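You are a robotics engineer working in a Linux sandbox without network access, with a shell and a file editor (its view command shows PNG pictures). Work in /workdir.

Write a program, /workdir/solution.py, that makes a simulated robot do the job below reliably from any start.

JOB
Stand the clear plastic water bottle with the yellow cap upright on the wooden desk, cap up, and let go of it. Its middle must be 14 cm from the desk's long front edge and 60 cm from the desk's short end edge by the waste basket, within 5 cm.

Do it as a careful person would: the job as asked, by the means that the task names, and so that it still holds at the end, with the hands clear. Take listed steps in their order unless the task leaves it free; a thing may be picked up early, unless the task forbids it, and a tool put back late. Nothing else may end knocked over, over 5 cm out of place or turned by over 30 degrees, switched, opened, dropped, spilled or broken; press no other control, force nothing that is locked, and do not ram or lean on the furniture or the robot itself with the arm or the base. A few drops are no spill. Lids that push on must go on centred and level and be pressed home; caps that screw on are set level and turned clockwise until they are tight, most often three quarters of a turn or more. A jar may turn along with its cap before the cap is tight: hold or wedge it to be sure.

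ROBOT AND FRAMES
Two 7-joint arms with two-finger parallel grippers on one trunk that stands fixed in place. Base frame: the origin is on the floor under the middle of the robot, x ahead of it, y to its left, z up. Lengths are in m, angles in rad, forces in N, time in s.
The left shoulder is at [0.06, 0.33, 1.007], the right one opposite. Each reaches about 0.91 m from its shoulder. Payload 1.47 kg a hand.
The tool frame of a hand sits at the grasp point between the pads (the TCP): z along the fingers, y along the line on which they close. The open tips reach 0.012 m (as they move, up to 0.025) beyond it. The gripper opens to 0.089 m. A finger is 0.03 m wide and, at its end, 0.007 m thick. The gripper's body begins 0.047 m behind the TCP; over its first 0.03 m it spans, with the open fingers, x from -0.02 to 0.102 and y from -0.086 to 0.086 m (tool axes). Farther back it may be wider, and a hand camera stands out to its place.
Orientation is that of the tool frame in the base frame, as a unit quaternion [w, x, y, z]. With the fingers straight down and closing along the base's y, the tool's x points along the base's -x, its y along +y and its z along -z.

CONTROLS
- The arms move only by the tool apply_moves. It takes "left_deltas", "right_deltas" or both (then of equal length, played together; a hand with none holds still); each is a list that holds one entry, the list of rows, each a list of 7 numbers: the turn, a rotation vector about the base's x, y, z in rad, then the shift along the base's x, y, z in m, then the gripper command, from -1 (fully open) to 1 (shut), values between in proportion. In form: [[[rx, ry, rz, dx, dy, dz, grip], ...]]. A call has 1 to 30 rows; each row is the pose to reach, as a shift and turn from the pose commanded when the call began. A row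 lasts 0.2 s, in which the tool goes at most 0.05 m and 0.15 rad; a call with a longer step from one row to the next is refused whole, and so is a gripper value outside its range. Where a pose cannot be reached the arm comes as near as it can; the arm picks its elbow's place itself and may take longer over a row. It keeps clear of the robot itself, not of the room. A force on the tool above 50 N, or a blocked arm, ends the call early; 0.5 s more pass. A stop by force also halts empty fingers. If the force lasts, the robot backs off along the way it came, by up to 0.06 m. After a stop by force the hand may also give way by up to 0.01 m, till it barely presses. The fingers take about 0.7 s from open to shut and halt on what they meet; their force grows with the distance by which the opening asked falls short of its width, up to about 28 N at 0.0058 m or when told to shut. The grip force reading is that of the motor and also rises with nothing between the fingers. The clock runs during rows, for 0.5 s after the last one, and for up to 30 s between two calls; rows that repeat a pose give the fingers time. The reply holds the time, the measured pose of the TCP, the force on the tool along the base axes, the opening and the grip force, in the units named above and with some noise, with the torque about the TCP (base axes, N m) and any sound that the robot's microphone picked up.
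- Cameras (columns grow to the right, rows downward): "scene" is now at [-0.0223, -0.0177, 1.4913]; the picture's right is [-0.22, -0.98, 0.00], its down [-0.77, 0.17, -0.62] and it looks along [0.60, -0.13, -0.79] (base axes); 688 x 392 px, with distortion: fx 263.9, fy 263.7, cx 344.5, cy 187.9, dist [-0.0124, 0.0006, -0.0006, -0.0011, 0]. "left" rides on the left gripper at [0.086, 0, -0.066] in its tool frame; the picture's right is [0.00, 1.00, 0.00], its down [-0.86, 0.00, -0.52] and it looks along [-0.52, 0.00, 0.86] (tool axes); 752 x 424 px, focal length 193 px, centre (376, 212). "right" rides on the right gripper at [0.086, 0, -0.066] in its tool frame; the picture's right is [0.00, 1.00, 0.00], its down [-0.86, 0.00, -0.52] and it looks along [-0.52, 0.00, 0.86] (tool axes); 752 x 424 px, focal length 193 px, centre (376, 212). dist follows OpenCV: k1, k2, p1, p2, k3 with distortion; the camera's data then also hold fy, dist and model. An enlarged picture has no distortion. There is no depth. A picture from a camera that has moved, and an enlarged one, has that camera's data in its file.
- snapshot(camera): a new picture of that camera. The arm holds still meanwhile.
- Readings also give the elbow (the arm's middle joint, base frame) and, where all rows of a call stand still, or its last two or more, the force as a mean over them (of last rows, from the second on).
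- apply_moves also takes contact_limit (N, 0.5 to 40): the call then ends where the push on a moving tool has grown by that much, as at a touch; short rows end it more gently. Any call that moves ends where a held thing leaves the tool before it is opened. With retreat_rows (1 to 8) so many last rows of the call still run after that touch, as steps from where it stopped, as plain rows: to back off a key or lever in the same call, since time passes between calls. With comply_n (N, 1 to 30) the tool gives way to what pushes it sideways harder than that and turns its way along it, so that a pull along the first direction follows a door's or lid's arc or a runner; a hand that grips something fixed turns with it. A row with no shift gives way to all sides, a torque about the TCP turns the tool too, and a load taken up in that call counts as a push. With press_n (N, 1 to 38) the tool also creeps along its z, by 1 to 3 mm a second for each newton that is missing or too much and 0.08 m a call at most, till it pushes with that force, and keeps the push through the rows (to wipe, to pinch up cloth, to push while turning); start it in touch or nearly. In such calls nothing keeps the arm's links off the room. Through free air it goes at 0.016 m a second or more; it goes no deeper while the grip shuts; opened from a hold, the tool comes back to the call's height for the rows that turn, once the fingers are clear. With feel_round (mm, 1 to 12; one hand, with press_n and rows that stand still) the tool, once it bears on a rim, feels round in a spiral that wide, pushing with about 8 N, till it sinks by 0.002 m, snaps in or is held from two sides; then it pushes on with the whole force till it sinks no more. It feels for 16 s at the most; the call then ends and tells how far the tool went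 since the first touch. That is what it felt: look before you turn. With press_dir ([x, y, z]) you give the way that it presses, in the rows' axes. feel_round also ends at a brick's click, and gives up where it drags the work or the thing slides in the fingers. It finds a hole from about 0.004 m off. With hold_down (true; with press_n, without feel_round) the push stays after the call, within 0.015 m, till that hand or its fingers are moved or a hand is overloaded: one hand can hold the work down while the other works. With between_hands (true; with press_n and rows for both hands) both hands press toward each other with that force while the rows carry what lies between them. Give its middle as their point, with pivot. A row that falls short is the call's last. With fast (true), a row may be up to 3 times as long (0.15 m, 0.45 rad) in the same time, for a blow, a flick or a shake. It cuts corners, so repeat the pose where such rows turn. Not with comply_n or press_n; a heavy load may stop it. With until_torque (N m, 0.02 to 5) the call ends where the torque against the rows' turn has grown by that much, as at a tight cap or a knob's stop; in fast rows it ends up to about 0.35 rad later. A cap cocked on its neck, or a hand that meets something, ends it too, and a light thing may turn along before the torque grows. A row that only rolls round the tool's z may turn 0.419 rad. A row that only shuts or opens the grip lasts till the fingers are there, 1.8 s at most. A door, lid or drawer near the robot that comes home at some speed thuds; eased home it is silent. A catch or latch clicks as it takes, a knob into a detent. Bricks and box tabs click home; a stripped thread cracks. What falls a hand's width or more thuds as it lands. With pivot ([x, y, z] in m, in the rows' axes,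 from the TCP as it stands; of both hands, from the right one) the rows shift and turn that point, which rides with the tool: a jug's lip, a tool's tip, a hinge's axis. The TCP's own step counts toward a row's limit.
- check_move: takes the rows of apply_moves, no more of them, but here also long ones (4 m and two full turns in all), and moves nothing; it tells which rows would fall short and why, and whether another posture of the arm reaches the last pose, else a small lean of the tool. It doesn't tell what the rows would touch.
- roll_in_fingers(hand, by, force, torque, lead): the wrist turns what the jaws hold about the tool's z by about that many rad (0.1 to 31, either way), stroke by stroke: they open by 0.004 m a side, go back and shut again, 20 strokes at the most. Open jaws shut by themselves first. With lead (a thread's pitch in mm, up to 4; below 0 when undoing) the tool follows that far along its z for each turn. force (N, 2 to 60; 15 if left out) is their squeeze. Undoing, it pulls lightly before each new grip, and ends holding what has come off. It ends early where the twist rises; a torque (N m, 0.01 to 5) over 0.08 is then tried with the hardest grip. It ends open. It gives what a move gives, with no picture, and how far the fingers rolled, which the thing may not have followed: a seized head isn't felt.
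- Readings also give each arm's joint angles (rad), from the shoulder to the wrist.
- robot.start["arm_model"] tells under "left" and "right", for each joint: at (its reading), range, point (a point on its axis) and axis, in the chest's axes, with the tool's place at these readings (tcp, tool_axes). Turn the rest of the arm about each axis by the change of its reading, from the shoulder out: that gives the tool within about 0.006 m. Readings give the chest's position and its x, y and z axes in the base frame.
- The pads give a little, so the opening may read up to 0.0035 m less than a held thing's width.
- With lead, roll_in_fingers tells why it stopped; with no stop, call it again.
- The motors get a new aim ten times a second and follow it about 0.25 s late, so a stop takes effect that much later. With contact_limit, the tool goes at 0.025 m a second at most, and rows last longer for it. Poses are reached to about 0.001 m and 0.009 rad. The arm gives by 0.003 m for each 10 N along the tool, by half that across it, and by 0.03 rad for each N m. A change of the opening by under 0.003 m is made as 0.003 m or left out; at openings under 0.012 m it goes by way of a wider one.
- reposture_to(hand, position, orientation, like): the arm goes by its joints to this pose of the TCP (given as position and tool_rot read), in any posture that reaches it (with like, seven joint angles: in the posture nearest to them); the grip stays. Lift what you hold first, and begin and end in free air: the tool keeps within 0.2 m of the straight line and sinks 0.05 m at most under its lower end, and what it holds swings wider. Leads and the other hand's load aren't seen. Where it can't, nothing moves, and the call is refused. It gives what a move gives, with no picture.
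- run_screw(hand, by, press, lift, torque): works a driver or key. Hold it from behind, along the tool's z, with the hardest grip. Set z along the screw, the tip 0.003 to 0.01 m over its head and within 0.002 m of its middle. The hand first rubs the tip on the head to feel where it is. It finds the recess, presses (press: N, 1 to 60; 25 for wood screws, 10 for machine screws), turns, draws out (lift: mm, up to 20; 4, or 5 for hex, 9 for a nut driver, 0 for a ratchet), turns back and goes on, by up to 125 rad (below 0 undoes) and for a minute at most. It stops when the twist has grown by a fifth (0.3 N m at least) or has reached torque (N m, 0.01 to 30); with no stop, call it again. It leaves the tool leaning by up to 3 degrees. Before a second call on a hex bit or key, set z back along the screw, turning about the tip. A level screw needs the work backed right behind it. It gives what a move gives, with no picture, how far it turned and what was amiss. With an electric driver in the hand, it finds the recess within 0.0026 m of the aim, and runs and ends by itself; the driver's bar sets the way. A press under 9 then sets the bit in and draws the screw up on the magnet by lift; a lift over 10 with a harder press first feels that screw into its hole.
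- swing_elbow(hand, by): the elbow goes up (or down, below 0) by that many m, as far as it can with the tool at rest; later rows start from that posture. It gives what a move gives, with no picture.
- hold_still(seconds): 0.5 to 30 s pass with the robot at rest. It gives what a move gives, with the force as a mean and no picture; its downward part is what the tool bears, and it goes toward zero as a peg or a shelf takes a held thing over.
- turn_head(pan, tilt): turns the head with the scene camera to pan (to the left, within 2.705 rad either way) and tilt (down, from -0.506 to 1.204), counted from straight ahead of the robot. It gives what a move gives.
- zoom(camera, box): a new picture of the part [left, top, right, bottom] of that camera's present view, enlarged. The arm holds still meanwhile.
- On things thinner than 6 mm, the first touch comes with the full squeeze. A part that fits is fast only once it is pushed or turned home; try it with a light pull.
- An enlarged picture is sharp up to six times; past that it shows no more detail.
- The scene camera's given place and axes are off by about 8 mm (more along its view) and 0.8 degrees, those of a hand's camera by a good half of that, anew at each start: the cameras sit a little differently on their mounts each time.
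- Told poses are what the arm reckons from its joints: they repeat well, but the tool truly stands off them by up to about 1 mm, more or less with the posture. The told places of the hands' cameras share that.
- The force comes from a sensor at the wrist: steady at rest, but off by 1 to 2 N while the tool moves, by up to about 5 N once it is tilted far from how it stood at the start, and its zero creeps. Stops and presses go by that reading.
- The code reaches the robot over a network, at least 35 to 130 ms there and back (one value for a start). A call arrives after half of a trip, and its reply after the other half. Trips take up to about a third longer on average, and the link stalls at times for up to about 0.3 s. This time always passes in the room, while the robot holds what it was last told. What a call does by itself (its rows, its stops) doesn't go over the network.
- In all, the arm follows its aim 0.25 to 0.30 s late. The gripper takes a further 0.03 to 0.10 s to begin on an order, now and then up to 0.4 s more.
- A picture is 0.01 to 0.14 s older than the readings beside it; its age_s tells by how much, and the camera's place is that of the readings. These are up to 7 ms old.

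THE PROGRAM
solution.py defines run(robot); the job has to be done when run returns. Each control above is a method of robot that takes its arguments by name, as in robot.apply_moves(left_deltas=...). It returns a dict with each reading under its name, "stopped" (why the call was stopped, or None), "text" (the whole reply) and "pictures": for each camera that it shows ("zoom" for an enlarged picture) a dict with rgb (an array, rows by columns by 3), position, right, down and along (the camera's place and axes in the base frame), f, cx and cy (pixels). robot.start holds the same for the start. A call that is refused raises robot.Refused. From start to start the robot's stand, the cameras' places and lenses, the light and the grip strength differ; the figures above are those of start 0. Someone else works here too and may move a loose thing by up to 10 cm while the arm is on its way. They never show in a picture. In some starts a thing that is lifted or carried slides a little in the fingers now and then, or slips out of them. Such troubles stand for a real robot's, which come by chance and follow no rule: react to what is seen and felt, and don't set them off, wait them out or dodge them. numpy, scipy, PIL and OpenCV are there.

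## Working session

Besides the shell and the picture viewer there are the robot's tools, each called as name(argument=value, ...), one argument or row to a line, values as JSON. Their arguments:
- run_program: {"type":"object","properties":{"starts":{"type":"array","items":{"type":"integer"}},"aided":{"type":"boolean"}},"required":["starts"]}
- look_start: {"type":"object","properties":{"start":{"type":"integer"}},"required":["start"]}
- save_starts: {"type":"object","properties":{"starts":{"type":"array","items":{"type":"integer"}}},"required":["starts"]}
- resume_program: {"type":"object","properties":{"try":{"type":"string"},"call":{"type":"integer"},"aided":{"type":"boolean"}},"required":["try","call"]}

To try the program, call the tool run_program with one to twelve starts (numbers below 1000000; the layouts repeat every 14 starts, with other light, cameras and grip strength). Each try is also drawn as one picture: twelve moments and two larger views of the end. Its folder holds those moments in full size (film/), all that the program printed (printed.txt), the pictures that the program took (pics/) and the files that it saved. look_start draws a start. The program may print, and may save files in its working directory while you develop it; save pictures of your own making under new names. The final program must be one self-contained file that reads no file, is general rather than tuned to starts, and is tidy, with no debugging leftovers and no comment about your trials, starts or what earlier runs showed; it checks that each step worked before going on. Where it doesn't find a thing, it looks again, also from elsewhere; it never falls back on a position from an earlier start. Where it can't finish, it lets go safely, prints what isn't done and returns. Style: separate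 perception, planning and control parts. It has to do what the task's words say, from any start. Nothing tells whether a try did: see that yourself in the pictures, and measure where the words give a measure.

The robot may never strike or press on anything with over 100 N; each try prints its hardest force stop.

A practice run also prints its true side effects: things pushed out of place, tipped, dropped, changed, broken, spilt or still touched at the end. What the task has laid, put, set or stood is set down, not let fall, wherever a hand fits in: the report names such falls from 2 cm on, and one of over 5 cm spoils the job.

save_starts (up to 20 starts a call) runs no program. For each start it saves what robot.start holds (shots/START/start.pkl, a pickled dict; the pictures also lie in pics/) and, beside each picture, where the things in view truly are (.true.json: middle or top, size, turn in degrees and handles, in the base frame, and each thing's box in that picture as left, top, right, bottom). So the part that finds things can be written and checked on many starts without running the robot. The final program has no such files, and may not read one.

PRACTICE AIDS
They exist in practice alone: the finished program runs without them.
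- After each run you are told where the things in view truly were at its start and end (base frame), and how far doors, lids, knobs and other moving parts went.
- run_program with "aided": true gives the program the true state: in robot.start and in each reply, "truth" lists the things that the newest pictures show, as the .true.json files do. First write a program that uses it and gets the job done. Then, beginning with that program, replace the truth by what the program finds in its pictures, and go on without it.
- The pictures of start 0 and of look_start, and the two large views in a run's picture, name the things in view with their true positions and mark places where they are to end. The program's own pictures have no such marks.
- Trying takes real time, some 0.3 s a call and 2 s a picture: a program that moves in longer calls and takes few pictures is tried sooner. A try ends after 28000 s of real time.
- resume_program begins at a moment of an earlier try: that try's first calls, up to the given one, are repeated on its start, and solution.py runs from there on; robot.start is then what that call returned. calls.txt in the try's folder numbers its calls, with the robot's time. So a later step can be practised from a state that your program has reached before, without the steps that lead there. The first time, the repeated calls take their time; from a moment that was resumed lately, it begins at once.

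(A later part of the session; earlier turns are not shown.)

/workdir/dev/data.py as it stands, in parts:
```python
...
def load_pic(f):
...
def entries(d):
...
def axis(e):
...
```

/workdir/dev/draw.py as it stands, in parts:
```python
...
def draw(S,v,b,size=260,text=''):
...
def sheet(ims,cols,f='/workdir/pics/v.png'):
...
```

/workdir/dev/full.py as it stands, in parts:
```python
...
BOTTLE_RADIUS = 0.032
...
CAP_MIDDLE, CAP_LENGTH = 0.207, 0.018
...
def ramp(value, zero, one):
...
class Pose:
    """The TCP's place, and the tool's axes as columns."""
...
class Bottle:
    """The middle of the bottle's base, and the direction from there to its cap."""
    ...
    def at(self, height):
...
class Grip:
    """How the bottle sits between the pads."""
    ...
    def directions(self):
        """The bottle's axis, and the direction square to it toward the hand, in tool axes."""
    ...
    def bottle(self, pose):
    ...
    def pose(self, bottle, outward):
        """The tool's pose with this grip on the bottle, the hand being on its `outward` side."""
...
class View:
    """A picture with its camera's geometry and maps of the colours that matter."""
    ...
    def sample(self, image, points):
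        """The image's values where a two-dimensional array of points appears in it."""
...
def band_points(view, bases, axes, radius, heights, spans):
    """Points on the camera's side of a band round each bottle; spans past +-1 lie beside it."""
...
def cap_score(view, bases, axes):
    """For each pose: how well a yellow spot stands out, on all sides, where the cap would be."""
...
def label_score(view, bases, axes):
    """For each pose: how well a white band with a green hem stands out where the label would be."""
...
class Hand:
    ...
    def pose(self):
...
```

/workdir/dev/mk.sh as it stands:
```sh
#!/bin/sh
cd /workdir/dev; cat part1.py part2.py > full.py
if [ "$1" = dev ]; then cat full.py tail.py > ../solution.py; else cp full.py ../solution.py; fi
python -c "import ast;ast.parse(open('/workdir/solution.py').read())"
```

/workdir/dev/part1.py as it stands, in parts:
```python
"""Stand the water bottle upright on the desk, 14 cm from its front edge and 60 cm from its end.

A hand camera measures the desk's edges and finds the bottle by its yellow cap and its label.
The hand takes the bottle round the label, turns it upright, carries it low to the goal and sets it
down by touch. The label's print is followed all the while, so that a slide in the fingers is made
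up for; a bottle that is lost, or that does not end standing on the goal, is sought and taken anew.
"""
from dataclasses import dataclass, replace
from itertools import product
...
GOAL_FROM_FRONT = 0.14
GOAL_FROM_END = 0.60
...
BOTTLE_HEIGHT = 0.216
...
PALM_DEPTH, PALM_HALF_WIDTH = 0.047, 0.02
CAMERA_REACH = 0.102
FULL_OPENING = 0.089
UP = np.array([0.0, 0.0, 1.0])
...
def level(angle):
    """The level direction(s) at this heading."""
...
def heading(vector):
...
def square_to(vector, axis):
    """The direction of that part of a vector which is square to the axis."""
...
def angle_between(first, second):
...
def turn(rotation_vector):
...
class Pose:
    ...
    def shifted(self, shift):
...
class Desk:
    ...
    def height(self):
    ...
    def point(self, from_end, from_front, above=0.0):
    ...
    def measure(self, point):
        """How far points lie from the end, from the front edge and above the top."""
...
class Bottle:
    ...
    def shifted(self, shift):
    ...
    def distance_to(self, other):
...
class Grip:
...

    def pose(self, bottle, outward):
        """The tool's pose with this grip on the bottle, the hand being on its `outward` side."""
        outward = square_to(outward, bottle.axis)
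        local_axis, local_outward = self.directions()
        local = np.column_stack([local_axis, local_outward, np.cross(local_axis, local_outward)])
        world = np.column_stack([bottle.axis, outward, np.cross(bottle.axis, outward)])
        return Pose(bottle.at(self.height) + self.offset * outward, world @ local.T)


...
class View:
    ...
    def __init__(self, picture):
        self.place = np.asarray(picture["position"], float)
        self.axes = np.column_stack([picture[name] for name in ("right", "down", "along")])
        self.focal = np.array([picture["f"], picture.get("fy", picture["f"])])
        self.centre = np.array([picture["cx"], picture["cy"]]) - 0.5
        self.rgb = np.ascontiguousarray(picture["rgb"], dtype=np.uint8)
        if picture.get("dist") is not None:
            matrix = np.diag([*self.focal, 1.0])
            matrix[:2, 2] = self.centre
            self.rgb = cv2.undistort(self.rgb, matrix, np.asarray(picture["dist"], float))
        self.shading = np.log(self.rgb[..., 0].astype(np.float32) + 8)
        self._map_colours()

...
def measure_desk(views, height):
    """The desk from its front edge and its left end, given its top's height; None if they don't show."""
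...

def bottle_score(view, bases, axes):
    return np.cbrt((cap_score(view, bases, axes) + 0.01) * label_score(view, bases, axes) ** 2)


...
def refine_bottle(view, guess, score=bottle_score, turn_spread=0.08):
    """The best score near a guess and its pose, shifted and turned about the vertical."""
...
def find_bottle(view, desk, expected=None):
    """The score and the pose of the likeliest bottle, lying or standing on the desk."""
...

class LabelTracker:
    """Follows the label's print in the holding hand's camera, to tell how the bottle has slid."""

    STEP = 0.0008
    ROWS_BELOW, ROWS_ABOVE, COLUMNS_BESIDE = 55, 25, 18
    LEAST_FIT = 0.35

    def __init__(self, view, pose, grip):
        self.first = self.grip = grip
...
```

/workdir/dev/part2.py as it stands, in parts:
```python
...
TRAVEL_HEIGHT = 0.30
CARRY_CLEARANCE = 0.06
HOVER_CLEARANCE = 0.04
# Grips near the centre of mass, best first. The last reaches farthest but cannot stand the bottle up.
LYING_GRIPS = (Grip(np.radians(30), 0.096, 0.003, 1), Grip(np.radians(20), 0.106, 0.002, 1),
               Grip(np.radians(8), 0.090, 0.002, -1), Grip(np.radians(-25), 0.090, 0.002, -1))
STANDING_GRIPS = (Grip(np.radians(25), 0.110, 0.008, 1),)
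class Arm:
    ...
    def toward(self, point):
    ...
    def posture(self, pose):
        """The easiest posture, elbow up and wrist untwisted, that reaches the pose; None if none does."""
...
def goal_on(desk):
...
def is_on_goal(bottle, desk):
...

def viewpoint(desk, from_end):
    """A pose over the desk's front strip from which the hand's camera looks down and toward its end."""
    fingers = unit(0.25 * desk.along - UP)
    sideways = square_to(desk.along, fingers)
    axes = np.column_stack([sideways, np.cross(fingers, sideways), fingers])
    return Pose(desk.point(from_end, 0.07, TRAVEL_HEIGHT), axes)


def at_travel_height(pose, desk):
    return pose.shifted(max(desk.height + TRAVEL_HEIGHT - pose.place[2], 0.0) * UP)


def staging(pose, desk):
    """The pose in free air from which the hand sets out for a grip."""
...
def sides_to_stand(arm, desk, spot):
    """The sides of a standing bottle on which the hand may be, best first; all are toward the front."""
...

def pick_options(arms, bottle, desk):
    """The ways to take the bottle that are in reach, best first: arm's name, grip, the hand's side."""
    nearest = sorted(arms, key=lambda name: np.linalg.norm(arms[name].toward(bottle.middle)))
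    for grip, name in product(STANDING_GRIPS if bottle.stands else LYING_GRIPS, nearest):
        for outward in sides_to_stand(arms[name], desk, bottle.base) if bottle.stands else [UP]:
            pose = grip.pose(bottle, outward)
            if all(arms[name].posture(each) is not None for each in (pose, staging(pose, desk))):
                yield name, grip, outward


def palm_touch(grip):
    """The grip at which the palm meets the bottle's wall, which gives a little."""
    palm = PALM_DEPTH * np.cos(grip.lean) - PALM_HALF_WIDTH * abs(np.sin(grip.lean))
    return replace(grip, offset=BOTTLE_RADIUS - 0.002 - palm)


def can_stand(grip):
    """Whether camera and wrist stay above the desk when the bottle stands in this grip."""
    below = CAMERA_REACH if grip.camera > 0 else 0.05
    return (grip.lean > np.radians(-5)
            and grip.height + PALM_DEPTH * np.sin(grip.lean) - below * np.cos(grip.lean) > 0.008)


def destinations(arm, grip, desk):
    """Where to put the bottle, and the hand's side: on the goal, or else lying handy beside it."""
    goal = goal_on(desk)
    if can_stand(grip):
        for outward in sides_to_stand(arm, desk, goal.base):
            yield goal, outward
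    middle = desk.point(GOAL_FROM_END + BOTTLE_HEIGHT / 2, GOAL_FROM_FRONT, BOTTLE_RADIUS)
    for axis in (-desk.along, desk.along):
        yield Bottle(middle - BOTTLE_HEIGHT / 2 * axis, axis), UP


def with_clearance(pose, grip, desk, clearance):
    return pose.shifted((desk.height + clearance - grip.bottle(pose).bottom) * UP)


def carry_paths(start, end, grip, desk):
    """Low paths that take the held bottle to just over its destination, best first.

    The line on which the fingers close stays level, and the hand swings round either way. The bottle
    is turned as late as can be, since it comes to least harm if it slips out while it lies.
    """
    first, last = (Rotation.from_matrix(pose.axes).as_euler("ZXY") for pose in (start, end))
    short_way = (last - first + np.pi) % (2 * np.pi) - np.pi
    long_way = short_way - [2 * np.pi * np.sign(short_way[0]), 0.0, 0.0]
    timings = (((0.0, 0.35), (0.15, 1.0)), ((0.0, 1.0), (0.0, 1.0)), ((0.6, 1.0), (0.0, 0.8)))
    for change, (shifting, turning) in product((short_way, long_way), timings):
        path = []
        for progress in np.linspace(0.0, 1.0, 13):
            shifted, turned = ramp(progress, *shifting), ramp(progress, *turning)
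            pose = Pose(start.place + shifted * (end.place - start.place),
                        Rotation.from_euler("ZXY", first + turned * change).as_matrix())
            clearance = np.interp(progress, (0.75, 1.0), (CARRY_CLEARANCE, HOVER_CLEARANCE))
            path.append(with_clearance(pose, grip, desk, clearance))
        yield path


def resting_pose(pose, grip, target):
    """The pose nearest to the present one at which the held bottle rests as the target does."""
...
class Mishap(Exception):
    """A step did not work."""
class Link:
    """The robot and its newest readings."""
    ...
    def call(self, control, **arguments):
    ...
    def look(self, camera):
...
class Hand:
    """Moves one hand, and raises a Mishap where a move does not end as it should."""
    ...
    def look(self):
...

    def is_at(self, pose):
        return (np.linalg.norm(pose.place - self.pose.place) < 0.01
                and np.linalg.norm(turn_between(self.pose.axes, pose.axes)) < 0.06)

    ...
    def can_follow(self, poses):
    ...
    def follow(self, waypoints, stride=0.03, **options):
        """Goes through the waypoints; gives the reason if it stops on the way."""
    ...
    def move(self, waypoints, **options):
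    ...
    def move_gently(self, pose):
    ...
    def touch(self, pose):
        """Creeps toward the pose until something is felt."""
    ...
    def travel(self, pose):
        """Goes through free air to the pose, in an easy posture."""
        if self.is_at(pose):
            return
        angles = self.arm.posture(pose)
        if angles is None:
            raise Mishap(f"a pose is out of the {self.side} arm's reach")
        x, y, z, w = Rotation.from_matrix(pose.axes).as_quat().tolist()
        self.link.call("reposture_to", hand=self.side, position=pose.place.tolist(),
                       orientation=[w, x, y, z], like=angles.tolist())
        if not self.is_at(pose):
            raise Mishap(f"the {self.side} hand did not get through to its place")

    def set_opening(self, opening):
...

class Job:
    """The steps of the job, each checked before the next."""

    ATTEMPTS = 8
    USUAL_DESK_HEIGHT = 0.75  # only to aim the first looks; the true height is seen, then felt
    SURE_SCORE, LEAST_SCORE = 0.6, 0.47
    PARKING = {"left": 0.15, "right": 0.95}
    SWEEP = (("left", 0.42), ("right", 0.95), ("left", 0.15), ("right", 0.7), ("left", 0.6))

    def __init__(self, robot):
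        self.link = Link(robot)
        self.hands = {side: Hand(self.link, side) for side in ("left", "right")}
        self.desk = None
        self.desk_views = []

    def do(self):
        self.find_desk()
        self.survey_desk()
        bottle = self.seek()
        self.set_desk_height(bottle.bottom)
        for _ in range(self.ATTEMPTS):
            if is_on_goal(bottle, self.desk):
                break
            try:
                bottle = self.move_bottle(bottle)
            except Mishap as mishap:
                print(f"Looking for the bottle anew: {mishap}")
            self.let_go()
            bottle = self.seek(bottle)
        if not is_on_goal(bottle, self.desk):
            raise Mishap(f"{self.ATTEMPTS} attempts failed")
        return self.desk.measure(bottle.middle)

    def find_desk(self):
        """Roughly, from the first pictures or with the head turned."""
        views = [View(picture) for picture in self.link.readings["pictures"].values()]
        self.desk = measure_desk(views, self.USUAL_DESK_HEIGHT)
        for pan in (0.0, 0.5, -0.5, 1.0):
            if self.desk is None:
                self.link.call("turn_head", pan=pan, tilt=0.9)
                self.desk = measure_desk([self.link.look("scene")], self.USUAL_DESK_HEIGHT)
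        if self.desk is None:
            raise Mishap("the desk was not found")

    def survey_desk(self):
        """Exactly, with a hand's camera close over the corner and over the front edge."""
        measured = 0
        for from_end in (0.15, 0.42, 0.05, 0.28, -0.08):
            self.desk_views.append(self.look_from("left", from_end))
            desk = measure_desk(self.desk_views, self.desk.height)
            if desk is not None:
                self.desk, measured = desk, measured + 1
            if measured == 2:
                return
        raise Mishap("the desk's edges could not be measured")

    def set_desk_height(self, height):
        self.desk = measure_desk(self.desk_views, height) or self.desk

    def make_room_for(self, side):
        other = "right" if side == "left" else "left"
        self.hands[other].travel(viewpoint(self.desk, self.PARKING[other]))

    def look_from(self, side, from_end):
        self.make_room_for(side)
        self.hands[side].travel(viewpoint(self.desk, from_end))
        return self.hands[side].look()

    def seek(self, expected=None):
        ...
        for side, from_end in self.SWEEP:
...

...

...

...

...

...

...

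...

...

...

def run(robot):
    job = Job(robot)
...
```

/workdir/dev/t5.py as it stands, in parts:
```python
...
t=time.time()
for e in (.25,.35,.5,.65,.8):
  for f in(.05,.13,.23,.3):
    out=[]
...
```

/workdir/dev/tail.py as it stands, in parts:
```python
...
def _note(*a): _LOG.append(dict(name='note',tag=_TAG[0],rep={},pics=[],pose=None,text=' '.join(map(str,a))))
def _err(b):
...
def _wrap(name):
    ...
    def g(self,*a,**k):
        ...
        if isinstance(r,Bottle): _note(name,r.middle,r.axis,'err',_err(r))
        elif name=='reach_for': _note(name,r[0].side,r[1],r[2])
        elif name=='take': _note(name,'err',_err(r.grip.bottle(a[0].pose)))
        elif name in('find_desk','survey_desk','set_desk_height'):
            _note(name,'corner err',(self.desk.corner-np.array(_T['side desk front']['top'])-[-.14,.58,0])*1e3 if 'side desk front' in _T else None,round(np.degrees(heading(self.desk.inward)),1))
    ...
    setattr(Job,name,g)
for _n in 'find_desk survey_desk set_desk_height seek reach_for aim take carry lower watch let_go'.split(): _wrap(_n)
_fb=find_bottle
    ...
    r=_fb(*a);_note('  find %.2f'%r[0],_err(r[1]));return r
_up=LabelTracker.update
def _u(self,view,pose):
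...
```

View /workdir/pics/v.png

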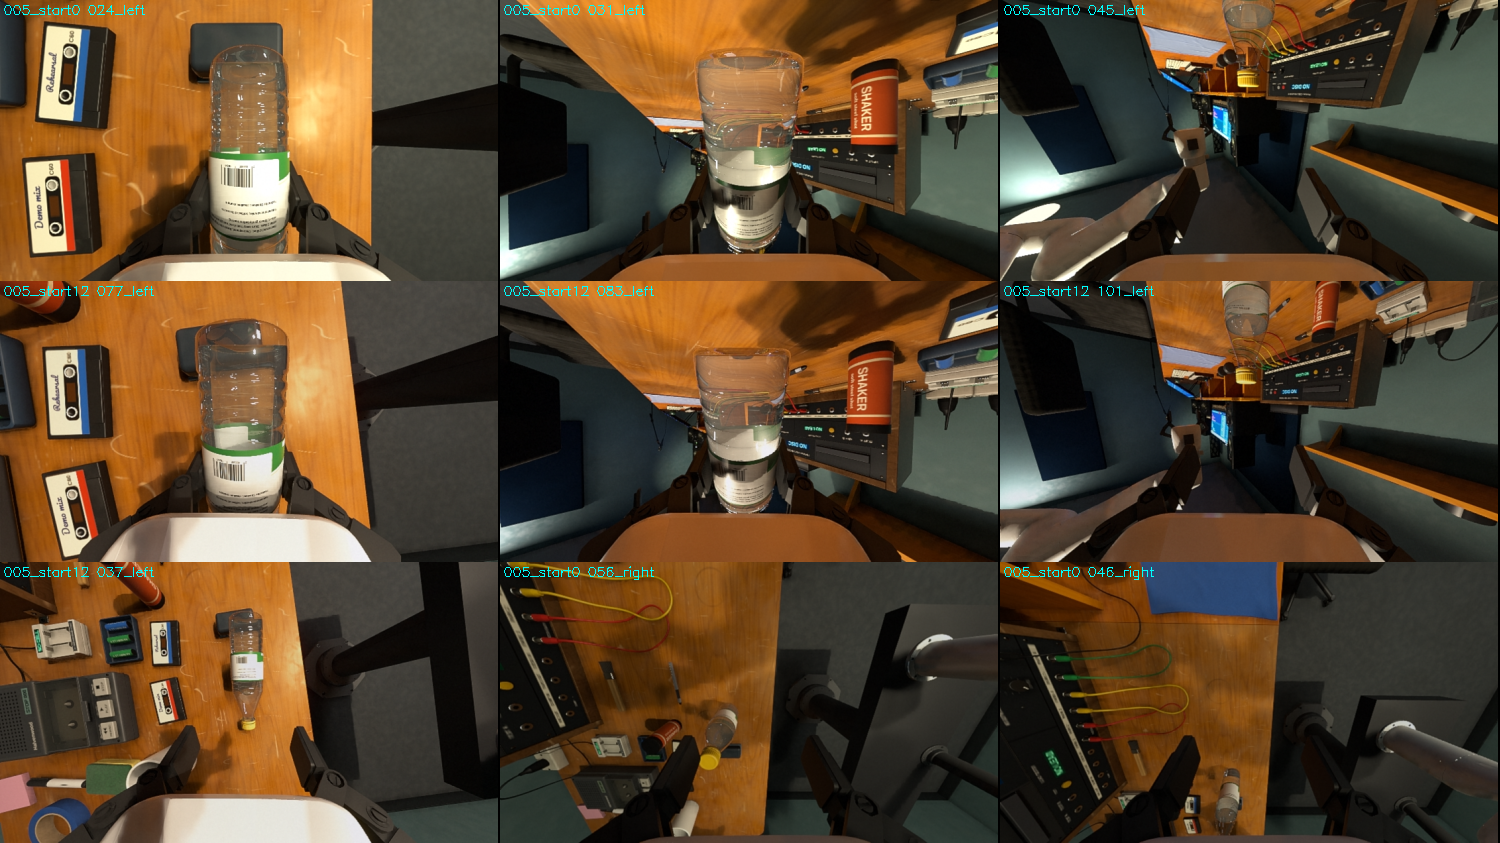

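```bash
cd /workdir/dev; cat > t7.py <<'E'
from data import *
import full as S
from full import *
from draw import *
ims=[]
for s in range(1,13):
    if s==11: continue
    E=entries(f'../runs/003_start{s}')
    for e in E:
        if e['tag']=='observe' and e['cam']=='right':
            c,u=axis(e);T=Bottle(c-.1065*u,u);v=View(load_pic(e['file']))
            ims.append(draw(S,v,T,text='%s %s c%.2f l%.2f'%(s,e['tag'],cap_score(v,T.base[None],T.axis[None])[0],label_score(v,T.base[None],T.axis[None])[0]),size=330))
sheet(ims,4)
E
python t7.py
```

```text
(no output)
```

View /workdir/pics/v.png

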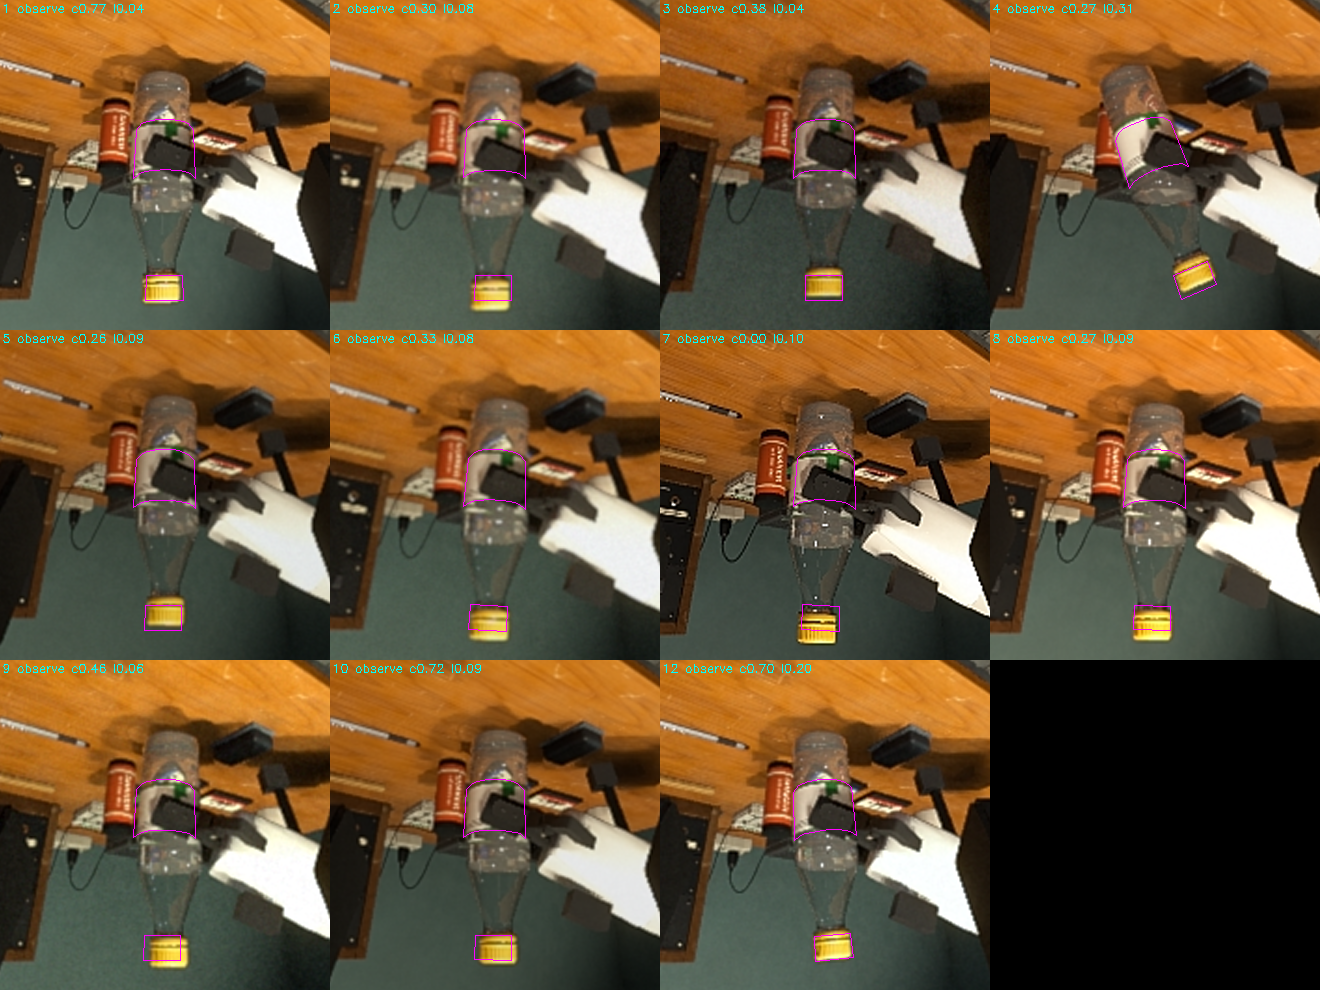

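```bash
cd /workdir/dev; cat > t8.py <<'E'
from data import *
import full as S
from full import *
from draw import *
def foot_score(view, bases, axes,m):
    rows, spans = (grid.ravel() for grid in np.meshgrid(np.linspace(-1,1,7),np.arange(-11.5, 12) / 8))
    points = band_points(view, bases, axes, BOTTLE_RADIUS, 0.02+0.015*rows, spans)
    g=view.sample(m,points);ins=np.abs(spans)<1
    return g[:,ins].mean(axis=1)-g[:,~ins].mean(axis=1)
def rel(pose,b):
    u=pose.axes.T@b.axis;al=np.arctan2(-u[2],-u[0]);g=Grip(al,0,0,1);a,n=g.directions();r=pose.axes.T@(pose.place-b.base)
    return Grip(al,r@a,r@n,1)
ims=[]
for s in range(1,13):
    if s==11: continue
    E=entries(f'../runs/003_start{s}')
    for e in E:
        if e['tag'] in('observe','set') and e['cam']=='right':
            c,u=axis(e);T=Bottle(c-.1065*u,u);v=View(load_pic(e['file']));pose=Pose(*e['pose']['left']);g0=Grip(np.radians(22),.098,.004,1)
            gs=[replace(g0,lean=g0.lean+np.radians(a),height=g0.height+h) for a in range(-44,45,1) for h in np.arange(-.021,.04,.002)]
            bs=[g.bottle(pose) for g in gs];sc=cap_score(v,np.array([b.base for b in bs]),np.array([b.axis for b in bs]));g1=gs[sc.argmax()];b1=bs[sc.argmax()]
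            an=np.radians(np.arange(-12,12.1,.5));axes=Rotation.from_rotvec(np.outer(an,pose.axes[:,1])).apply(b1.axis);bases=b1.at(CAP_MIDDLE)-CAP_MIDDLE*axes
            f=v.rgb.astype(np.float32)+6;f=cv2.GaussianBlur(f,(0,0),.8);bl=np.log(f[...,2]/f[...,0]);bl=ramp(bl-np.median(bl[v.wood>.9]),.1,.8)
            out=[]
            for m in(1-v.wood,bl):
                fs=foot_score(v,bases,axes,m);k=fs.argmax();g2=rel(pose,Bottle(bases[k],axes[k]));out.append('%.2f %.1f'%(fs[k],np.degrees(g2.lean-rel(pose,T).lean)))
            gt=rel(pose,T)
            print(s,e['tag'],'cap %.2f dlean %.1f ds %.1f'%(sc.max(),np.degrees(g1.lean-gt.lean),1e3*(g1.height-gt.height)),'foot',out,'true %.0f off %.1f'%(np.degrees(gt.lean),gt.offset*1e3))
            if s in(1,4,7,9):
                v.rgb=np.repeat((bl*255).astype(np.uint8)[...,None],3,2);ims.append(draw(S,v,T,size=250))
sheet(ims,4)
E
python t8.py
```

```text
1 observe cap 0.84 dlean -1.5 ds 0.1 foot ['0.86 0.5', '0.81 0.5'] true 22 off 5.0
1 set cap 0.88 dlean -1.6 ds 0.3 foot ['0.74 0.4', '0.74 0.4'] true 22 off 5.8
2 observe cap 0.75 dlean -1.6 ds -5.6 foot ['0.91 0.4', '0.82 -0.1'] true 22 off 4.7
2 set cap 0.84 dlean -0.8 ds -3.1 foot ['0.89 0.7', '0.81 0.7'] true 22 off 4.7
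3 observe cap 0.93 dlean 0.3 ds 4.8 foot ['0.85 -0.2', '0.78 -0.2'] true 22 off 3.9
3 set cap 0.91 dlean 0.3 ds 3.1 foot ['0.86 -0.7', '0.80 -0.2'] true 22 off 3.5
4 observe cap 0.88 dlean -2.9 ds 4.6 foot ['0.92 0.6', '0.87 0.1'] true 42 off 9.0
4 set cap 0.88 dlean -2.4 ds 5.9 foot ['0.82 -0.4', '0.86 0.1'] true 42 off 9.4
5 observe cap 0.90 dlean 0.2 ds 5.8 foot ['0.91 0.2', '0.85 -0.3'] true 22 off 6.6
5 set cap 0.92 dlean 0.1 ds 6.7 foot ['0.87 -0.9', '0.78 -0.4'] true 22 off 7.1
6 observe cap 0.81 dlean -0.4 ds -4.6 foot ['0.91 0.1', '0.81 0.1'] true 19 off 6.8
6 set cap 0.87 dlean -0.8 ds -3.5 foot ['0.94 -0.8', '0.82 -0.3'] true 20 off 7.5
7 observe cap 0.82 dlean -1.2 ds -8.6 foot ['0.88 0.3', '0.81 0.3'] true 20 off 3.8
7 set cap 0.85 dlean -0.9 ds -6.3 foot ['0.98 0.6', '0.84 0.6'] true 20 off 3.8
8 observe cap 0.91 dlean -0.3 ds -5.1 foot ['0.93 0.7', '0.84 0.7'] true 21 off 6.3
8 set cap 0.87 dlean -0.9 ds -4.8 foot ['0.86 0.1', '0.82 0.1'] true 22 off 6.9
9 observe cap 0.85 dlean 2.9 ds -3.7 foot ['0.92 -0.1', '0.82 0.4'] true 21 off 3.9
9 set cap 0.90 dlean 2.5 ds -1.9 foot ['0.87 0.0', '0.80 0.0'] true 21 off 4.1
10 observe cap 0.85 dlean 2.6 ds -0.4 foot ['0.94 0.6', '0.83 0.6'] true 21 off 4.7
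10 set cap 0.91 dlean 1.7 ds -0.1 foot ['0.88 0.2', '0.82 0.2'] true 21 off 5.0
12 observe cap 0.92 dlean -1.5 ds 2.2 foot ['0.82 0.0', '0.79 0.0'] true 26 off 7.0
12 set cap 0.92 dlean -1.4 ds 1.0 foot ['0.71 -0.4', '0.71 0.1'] true 27 off 5.8
```

```bash
cd /workdir/dev; cp part1.py part1_tracker.py; python - <<'E'
s=open('part1.py').read()
a=s.index('"""Stand the water'); b=s.index('from dataclasses')
s='''"""Stand the water bottle upright on the desk, 14 cm from its front edge and 60 cm from its end.

A hand's camera measures the desk's edges and finds the bottle by its yellow cap and its label. One
hand takes the bottle round the label, turns it upright on a low path to the goal and sets it down by
touch. The other hand watches from the side, so that a slide in the fingers is made up for. A bottle
that is lost, or that does not end standing on the goal, is sought and taken anew.
"""
'''+s[b:]
s=s.replace("        self.shading = np.log(self.rgb[..., 0].astype(np.float32) + 8)\n","")
s=s.replace('''    def pose(self, bottle, outward):''','''    def fitted(self, pose, bottle):
        """The grip, with the camera on the same side, that this bottle has in a hand at this pose."""
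        axis = bottle.axis @ pose.axes
        lean = float(np.arctan2(-axis[2], -self.camera * axis[0]))
        axis, outward = (pose.axes @ direction for direction in replace(self, lean=lean).directions())
        return Grip(lean, (pose.place - bottle.base) @ axis, (pose.place - bottle.base) @ outward, self.camera)

    def pose(self, bottle, outward):''')
s=s.replace('''def bottle_score(view''','''def foot_score(view, bases, axes):
    """For each pose: how well the bottle's grey foot stands out from the wood behind it."""
    heights, spans = (grid.ravel() for grid in np.meshgrid(np.linspace(0.005, 0.035, 7),
                                                           np.arange(-11.5, 12) / 8))
    wood = view.sample(view.wood, band_points(view, bases, axes, BOTTLE_RADIUS, heights, spans))
    return wood[:, np.abs(spans) > 1].mean(axis=1) - wood[:, np.abs(spans) < 1].mean(axis=1)


def bottle_score(view''')
a=s.index('class LabelTracker')
s=s[:a]+'''def find_grip(view, pose, grip):
    """How the bottle now sits in the hand at `pose`, seen from the side; None if its cap doesn't show."""
    bottles = [replace(grip, lean=lean, height=height, offset=0.006).bottle(pose) for lean, height
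               in product(np.radians(np.arange(-55, 60, 1.5)), np.arange(0.06, 0.15, 0.0025))]
    scores = cap_score(view, np.array([each.base for each in bottles]),
                       np.array([each.axis for each in bottles]))
    if scores.max() < 0.4:
        return None
    # The cap is now placed; swinging the foot about it gives the tilt, whatever the camera's own error.
    bottle = bottles[scores.argmax()]
    swings = np.radians(np.arange(-10, 10.1, 0.5))
    axes = Rotation.from_rotvec(np.outer(swings, pose.axes[:, 1])).apply(bottle.axis)
    bases = bottle.at(CAP_MIDDLE) - CAP_MIDDLE * axes
    best = np.argmax(np.maximum(foot_score(view, bases, axes), 0.3) - 0.5 * np.abs(swings))
    return grip.fitted(pose, Bottle(bases[best], axes[best]))
'''
open('part1.py','w').write(s)

s=open('part2.py').read()
s=s.replace("CARRY_CLEARANCE = 0.06","CARRY_CLEARANCE = 0.07")
s=s.replace("Grip(np.radians(30), 0.096, 0.003, 1), Grip(np.radians(20), 0.106, 0.002, 1)","Grip(np.radians(30), 0.103, 0.003, 1), Grip(np.radians(20), 0.108, 0.002, 1)")
a=s.index('def viewpoint'); b=s.index('def at_travel_height')
s=s[:a]+'''def camera_pose(place, facing, tilt):
    """A pose with the fingers down but for `tilt` toward `facing`; the camera leans that way by itself."""
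    fingers = np.sin(tilt) * facing - np.cos(tilt) * UP
    sideways = square_to(-facing, fingers)
    return Pose(place, np.column_stack([sideways, np.cross(fingers, sideways), fingers]))


def viewpoint(desk, from_end):
    """A pose over the desk's front strip from which the hand's camera looks down and toward its end."""
    return camera_pose(desk.point(from_end, 0.07, TRAVEL_HEIGHT), -desk.along, np.radians(-14))


def watchpoint(desk, side):
    """The pose from which that hand's camera sees a bottle on the goal from the side."""
    facing = turn(np.radians(42 if side == "right" else -62) * UP) @ desk.inward
    return camera_pose(goal_on(desk).base - 0.26 * facing + 0.25 * UP, facing, np.radians(26))


def parking(desk, side):
    return watchpoint(desk, side) if side == "right" else viewpoint(desk, 0.15)


def search_poses(desk):
    """Hands and poses whose views cover the desk's front half, for a lying and for a standing bottle."""
    return [("left", viewpoint(desk, 0.42)), ("right", viewpoint(desk, 0.8)),
            ("left", viewpoint(desk, 0.15)), ("right", viewpoint(desk, 1.05)),
            ("left", watchpoint(desk, "left")), ("left", viewpoint(desk, 0.28))]


'''+s[b:]
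a=s.index('def pick_options'); b=s.index('def palm_touch')
s=s[:a]+'''def sides_to_lift(arm, spot):
    """The sides of a lying bottle on which the hand may be: above it, or a little toward the shoulder."""
    return [UP, UP - np.tan(np.radians(15)) * level(heading(arm.toward(spot)))]


def pick_options(arms, bottle, desk):
    """The ways to take the bottle that are in reach, best first: arm's name, grip, the hand's side."""
    nearest = sorted(arms, key=lambda name: np.linalg.norm(arms[name].toward(bottle.middle)))
    for grip, name in product(STANDING_GRIPS if bottle.stands else LYING_GRIPS, nearest):
        arm, spot = arms[name], bottle.middle
        for outward in sides_to_stand(arm, desk, spot) if bottle.stands else sides_to_lift(arm, spot):
            pose = grip.pose(bottle, outward)
            if all(arm.posture(each) is not None for each in (pose, staging(pose, desk))):
                yield name, grip, outward


'''+s[b:]
a=s.index('def can_stand'); b=s.index('def with_clearance')
s=s[:a]+'''def can_stand(grip):
    """Whether wrist and camera let the bottle's base come down to the desk, or all but, in this grip."""
    below = CAMERA_REACH if grip.camera > 0 else 0.05
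    return (grip.lean > np.radians(-3)
            and grip.height + PALM_DEPTH * np.sin(grip.lean) - below * np.cos(grip.lean) > -0.015)


def destinations(arm, grip, desk, origin):
    """Where to put the bottle, and the hand's side: on the goal, or else lying handy for a better grip.

    It may lie beside the goal or where it lay at first, both being free.
    """
    goal = goal_on(desk)
    if can_stand(grip):
        for outward in sides_to_stand(arm, desk, goal.base):
            yield goal, outward
    for from_end, axis in product((GOAL_FROM_END + BOTTLE_HEIGHT / 2, desk.measure(origin.middle)[0]),
                                  (-desk.along, desk.along)):
        middle = desk.point(from_end, GOAL_FROM_FRONT, BOTTLE_RADIUS)
        yield Bottle(middle - BOTTLE_HEIGHT / 2 * axis, axis), UP


'''+s[b:]
s=s.replace("timings = (((0.0, 0.35), (0.15, 1.0)), ((0.0, 1.0), (0.0, 1.0)), ((0.6, 1.0), (0.0, 0.8)))","timings = (((0.0, 0.6), (0.0, 1.0)), ((0.0, 1.0), (0.0, 1.0)), ((0.6, 1.0), (0.0, 0.8)))")
s=s.replace('''    def is_at(self, pose):
        return (np.linalg.norm(pose.place - self.pose.place) < 0.01
''','''    def is_at(self, pose, margin=0.01):
        return (np.linalg.norm(pose.place - self.pose.place) < margin
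''')
s=s.replace("        if self.is_at(pose):\n            return\n","        if self.is_at(pose, margin=0.03):\n            return\n")
a=s.index('class Job')
s=s[:a]+'''class Job:
    """The steps of the job, each checked before the next."""

    ATTEMPTS = 8
    USUAL_DESK_HEIGHT = 0.75  # only to aim the first looks; the true height is seen, then felt
    SURE_SCORE, LEAST_SCORE = 0.6, 0.47

    def __init__(self, robot):
        self.link = Link(robot)
        self.hands = {side: Hand(self.link, side) for side in ("left", "right")}
        self.desk, self.desk_views, self.felt_heights = None, [], []
        self.origin = None  # the bottle as it was first seen
        self.grip = None    # how it sits in the hand that holds it

    def do(self):
        """Does the job, and gives the bottle's distances from the desk's end and front edge."""
        self.find_desk()
        self.survey_desk()
        bottle = self.origin = self.seek()
        self.set_desk_height(bottle.bottom)
        for _ in range(self.ATTEMPTS):
            if is_on_goal(bottle, self.desk):
                break
            try:
                bottle = self.deliver(self.pick(bottle))
            except Mishap as mishap:
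                print(f"Looking for the bottle anew: {mishap}")
                self.put_down_anyhow()
            self.let_go()
            bottle = self.seek(bottle)
        if not is_on_goal(bottle, self.desk):
            raise Mishap(f"{self.ATTEMPTS} attempts failed")
        return self.desk.measure(bottle.middle)[:2]

    def other(self, hand):
        return self.hands["right" if hand.side == "left" else "left"]

    def go_to(self, hand, pose):
        """Takes a hand through free air to a pose, with the other one out of its way."""
        other = self.other(hand)
        other.travel(parking(self.desk, other.side))
        hand.travel(pose)

    def find_desk(self):
        """Roughly, from the first pictures or with the head turned."""
        views = [View(picture) for picture in self.link.readings["pictures"].values()]
        self.desk = measure_desk(views, self.USUAL_DESK_HEIGHT)
        for pan in (0.0, 0.5, -0.5, 1.0):
            if self.desk is None:
                self.link.call("turn_head", pan=pan, tilt=0.9)
                self.desk = measure_desk([self.link.look("scene")], self.USUAL_DESK_HEIGHT)
        if self.desk is None:
            raise Mishap("the desk was not found")

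    def survey_desk(self):
        """Exactly, with a hand's camera close over the corner and over the front edge."""
        hand, measured = self.hands["left"], 0
        for from_end in (0.15, 0.42, 0.05, 0.28, -0.08):
            self.go_to(hand, viewpoint(self.desk, from_end))
            self.desk_views.append(hand.look())
            desk = measure_desk(self.desk_views, self.desk.height)
            if desk is not None:
                self.desk, measured = desk, measured + 1
            if measured == 2:
                return
        raise Mishap("the desk's edges could not be measured")

    def set_desk_height(self, height):
        self.desk = measure_desk(self.desk_views, height) or self.desk

    def seek(self, expected=None):
        """Looks for the bottle from where the hands are, then from places along the desk."""
        sightings = [find_bottle(hand.look(), self.desk, expected) for hand in self.hands.values()]
        for side, pose in search_poses(self.desk):
            hand = self.hands[side]
            if max(score for score, _ in sightings) < self.SURE_SCORE and hand.arm.posture(pose) is not None:
                self.go_to(hand, pose)
                sightings.append(find_bottle(hand.look(), self.desk, expected))
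        score, bottle = max(sightings, key=lambda pair: pair[0])
        if score < self.LEAST_SCORE:
            raise Mishap("the bottle is nowhere to be seen on the desk")
        return bottle

    def pick(self, bottle):
        """Takes the bottle, and gives the hand that holds it."""
        arms = {side: hand.arm for side, hand in self.hands.items()}
        for side, grip, outward in pick_options(arms, bottle, self.desk):
            hand, pose = self.hands[side], grip.pose(bottle, outward)
            self.go_to(hand, staging(pose, self.desk))
            if hand.can_follow([pose.backed(0.2), pose.backed(0.1), pose]):
                self.take(hand, grip, outward, self.aim(hand, grip, outward, bottle))
                return hand
        raise Mishap("the bottle is out of reach")

    def aim(self, hand, grip, outward, bottle):
        """Comes close, looking again and again until the bottle stays where it was seen."""
        for distance in [0.2] + [0.11] * 12:
            hand.move([grip.pose(bottle, outward).backed(distance)])
            score, seen = find_bottle(hand.look(), self.desk, bottle)
            if score < self.LEAST_SCORE or seen.stands != bottle.stands:
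                raise Mishap("the bottle is not where it was seen")
            if distance < 0.2 and seen.distance_to(bottle) < 0.008:
                return seen
            bottle = seen
        raise Mishap("the bottle does not come to rest")

    def take(self, hand, grip, outward, bottle):
        """Grips the bottle. One that lies is first felt with the palm, which also tells the desk's height."""
        bottle = bottle.shifted((self.desk.height - bottle.bottom) * UP)
        if not bottle.stands:
            touching = palm_touch(grip).pose(bottle, outward)
            hand.move_gently(touching.shifted(0.04 * UP))
            hand.touch(touching.shifted(-0.03 * UP))
            bottle = bottle.shifted((hand.pose.place[2] - touching.place[2]) * UP)
        hand.move_gently(grip.pose(bottle, outward))

        score, seen = refine_bottle(hand.look(), bottle, label_score, turn_spread=0.0)
        if score < 0.3 or np.linalg.norm((seen.base - bottle.base)[:2]) > 0.02:
            raise Mishap("the label is not between the fingers")
        hand.set_opening(Hand.HOLDING_OPENING)
        if not hand.holds:
            raise Mishap("the fingers did not close on the bottle")
        self.grip = grip
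        self.felt_heights.append(bottle.bottom)
        self.set_desk_height(min(self.felt_heights))

    def deliver(self, hand):
        """Carries the held bottle to its destination and sets it down; gives its pose there."""
        try:
            return self.set_down(hand, self.carry(hand))
        except Mishap as mishap:
            if not hand.holds:
                raise
            print(f"Planning the carry anew: {mishap}")
        return self.set_down(hand, self.carry(hand))

    def carry(self, hand):
        """Carries the bottle to just over the best destination in reach, and gives that destination."""
        for target, outward in destinations(hand.arm, self.grip, self.desk, self.origin):
            end = self.grip.pose(target, outward)
            for path in carry_paths(hand.pose, end, self.grip, self.desk):
                if hand.can_follow(path + [end, end.backed(0.12)]):
                    hand.move(path)
                    return target
        raise Mishap("there is no way to carry the bottle")

    def set_down(self, hand, target):
        """Sets the bottle down on the target or, if something is in the way there, close beside it."""
        for along, inward in ((0.0, 0.0), (0.03, 0.0), (0.0, -0.03), (0.0, 0.03)):
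            shift = along * self.desk.along + inward * self.desk.inward
            bottle = self.lower(hand, target.shifted(shift))
            if bottle.bottom < self.desk.height + 0.017:
                return bottle
            hand.move([hand.pose.shifted(0.015 * UP)])
        raise Mishap("something is in the way on the desk")

    def lower(self, hand, target):
        """Lowers the bottle until it touches, and again if it then is not straight; gives its pose."""
        self.watch(hand)
        for _ in range(4):
            if target.stands and not can_stand(self.grip):
                raise Mishap("the bottle has slid too far in the fingers")
            resting = resting_pose(hand.pose, self.grip, target)
            hand.move([resting.shifted(HOVER_CLEARANCE * UP)])
            hand.touch(resting.shifted(-0.04 * UP))
            bottle = self.watch(hand)
            if angle_between(bottle.axis, target.axis) < np.radians(4):
                return bottle
            hand.move([hand.pose.shifted(0.025 * UP)])
        raise Mishap("the bottle does not stay straight in the fingers")

    def watch(self, hand):
        """Has the other hand see how the bottle now sits in the fingers, and gives its pose."""
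        watcher = self.other(hand)
        watcher.travel(watchpoint(self.desk, watcher.side))
        if not hand.holds:
            raise Mishap("the bottle slipped out")
        self.grip = find_grip(watcher.look(), hand.pose, self.grip) or self.grip
        return self.grip.bottle(hand.pose)

    def put_down_anyhow(self):
        """Lowers a bottle that is still held until it rests on something."""
        for hand in self.hands.values():
            if hand.holds:
                hand.follow([hand.pose.shifted(-0.15 * UP)], stride=0.004, contact_limit=Hand.TOUCH_FORCE)

    def let_go(self):
        """Leaves both hands open and clear of all that is on the desk."""
        for hand in self.hands.values():
            if hand.opening < FULL_OPENING:
                hand.set_opening(FULL_OPENING)
            if self.desk is not None and hand.pose.place[2] < self.desk.height + 0.2:
                backed = hand.pose.backed(0.12)
                hand.follow([backed, at_travel_height(backed, self.desk)], stride=0.02)


def run(robot):
    job = Job(robot)
    try:
        from_end, from_front = job.do()
        print(f"Done: the bottle stands {from_front:.3f} m from the front edge "
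              f"and {from_end:.3f} m from the end.")
    except Mishap as mishap:
        print(f"Not done: the bottle does not stand in its place, because {mishap}.")
'''
open('part2.py','w').write(s)
s=open('tail.py').read()
s=s.replace("""        elif name=='reach_for': _note(name,r[0].side,r[1],r[2])
        elif name=='take': _note(name,'err',_err(r.grip.bottle(a[0].pose)))
""","""        elif name=='take': _note(name,a[0].side,round(np.degrees(a[1].lean)),a[1].camera,a[2],'err',_err(self.grip.bottle(a[0].pose)))
""").replace("seek reach_for aim","seek pick aim")
a=s.index('_up=LabelTracker'); b=s.index('def run(robot)')
s=s[:a]+'''_fg=find_grip
def find_grip(*a):
    g=_fg(*a);_note('  grip',g and 'lean %.1f s %.3f off %.3f'%(np.degrees(g.lean),g.height,g.offset));return g
'''+s[b:]
open('tail.py','w').write(s)
E
./mk.sh dev; sed -i "s/for s,e in Job.SWEEP.*/for s,p in search_poses(desk)+[('right',watchpoint(desk,'right'))]: print(s,p.place,arms[s].posture(p))/; s/for e in (.25,.35,.5,.65,.8)/for e in (.25,.35,.5,.65)/; s/for f in(.05,.13,.23,.3)/for f in(.13,.23)/" t5.py; python t5.py
```

```text
left [0.44 0.13 1.03] [0.4432, 0.1332, 1.0321] [ 0.  0. -1.] [0.06 0.33 1.01] [-2.95 -1.92 -2.95  0.6  -2.95 -1.56 -2.95] [2.95 1.96 2.95 3.06 2.95 3.01 2.95]
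right [ 0.48 -0.21  0.98] [0.4756, -0.209, 0.976] [0. 0. 1.] [ 0.06 -0.33  1.01] [-2.95 -1.92 -2.95  0.6  -2.95 -1.56 -2.95] [2.95 1.96 2.95 3.06 2.95 3.01 2.95]
left [0.62 0.08 1.05] [ 0.4   0.42 -0.09  1.29  0.27  1.37 -1.3 ]
right [ 0.62 -0.3   1.05] [ 0.15  0.32  0.    1.41 -0.24  1.46  1.76]
left [0.62 0.35 1.05] [-0.13  0.31 -0.01  1.42  0.25  1.45 -1.74]
right [ 0.62 -0.55  1.05] [-0.35  0.38  0.08  1.34 -0.27  1.36  1.35]
left [0.57 0.13 1.  ] [0.2  0.02 0.08 2.04 0.45 0.81 2.06]
left [0.62 0.22 1.05] [ 0.14  0.3  -0.05  1.45  0.26  1.38 -1.53]
right [ 0.5  -0.27  1.  ] [ 0.18 -0.36 -0.14  2.43  0.35  0.74  2.22]
0.25 0.13 l3 l2 l1 l0 l0 l0 l0 l0 l0 l0 l2 l3 | ('left', -27)
0.25 0.23 l3 l3 l2 l0 l0 l0 l0 l0 l0 l1 l3 l3 | ('left', -41)
0.35 0.13 l3 l2 l0 l0 l0 l0 l0 l0 l0 l0 r1 l3 | ('left', -36)
0.35 0.23 l3 l3 l2 l0 l0 l0 l0 l0 l0 l2 l3 l3 | ('left', -49)
0.5 0.13 l3 l2 l0 l0 l0 l0 l0 r0 r0 r0 r0 r2 | ('left', -63)
0.5 0.23 l3 l3 r3 l0 l0 l0 l0 r0 r0 r0 l3 r3 | ('left', -45)
0.65 0.13 r3 r3 l1 r0 r0 r0 r0 r0 r0 r0 r0 r2 | ('right', -4)
0.65 0.23 r3 r3 r3 r2 r0 r0 r0 r0 r0 r0 r2 r3 | ('right', -21)
24.87608003616333
```

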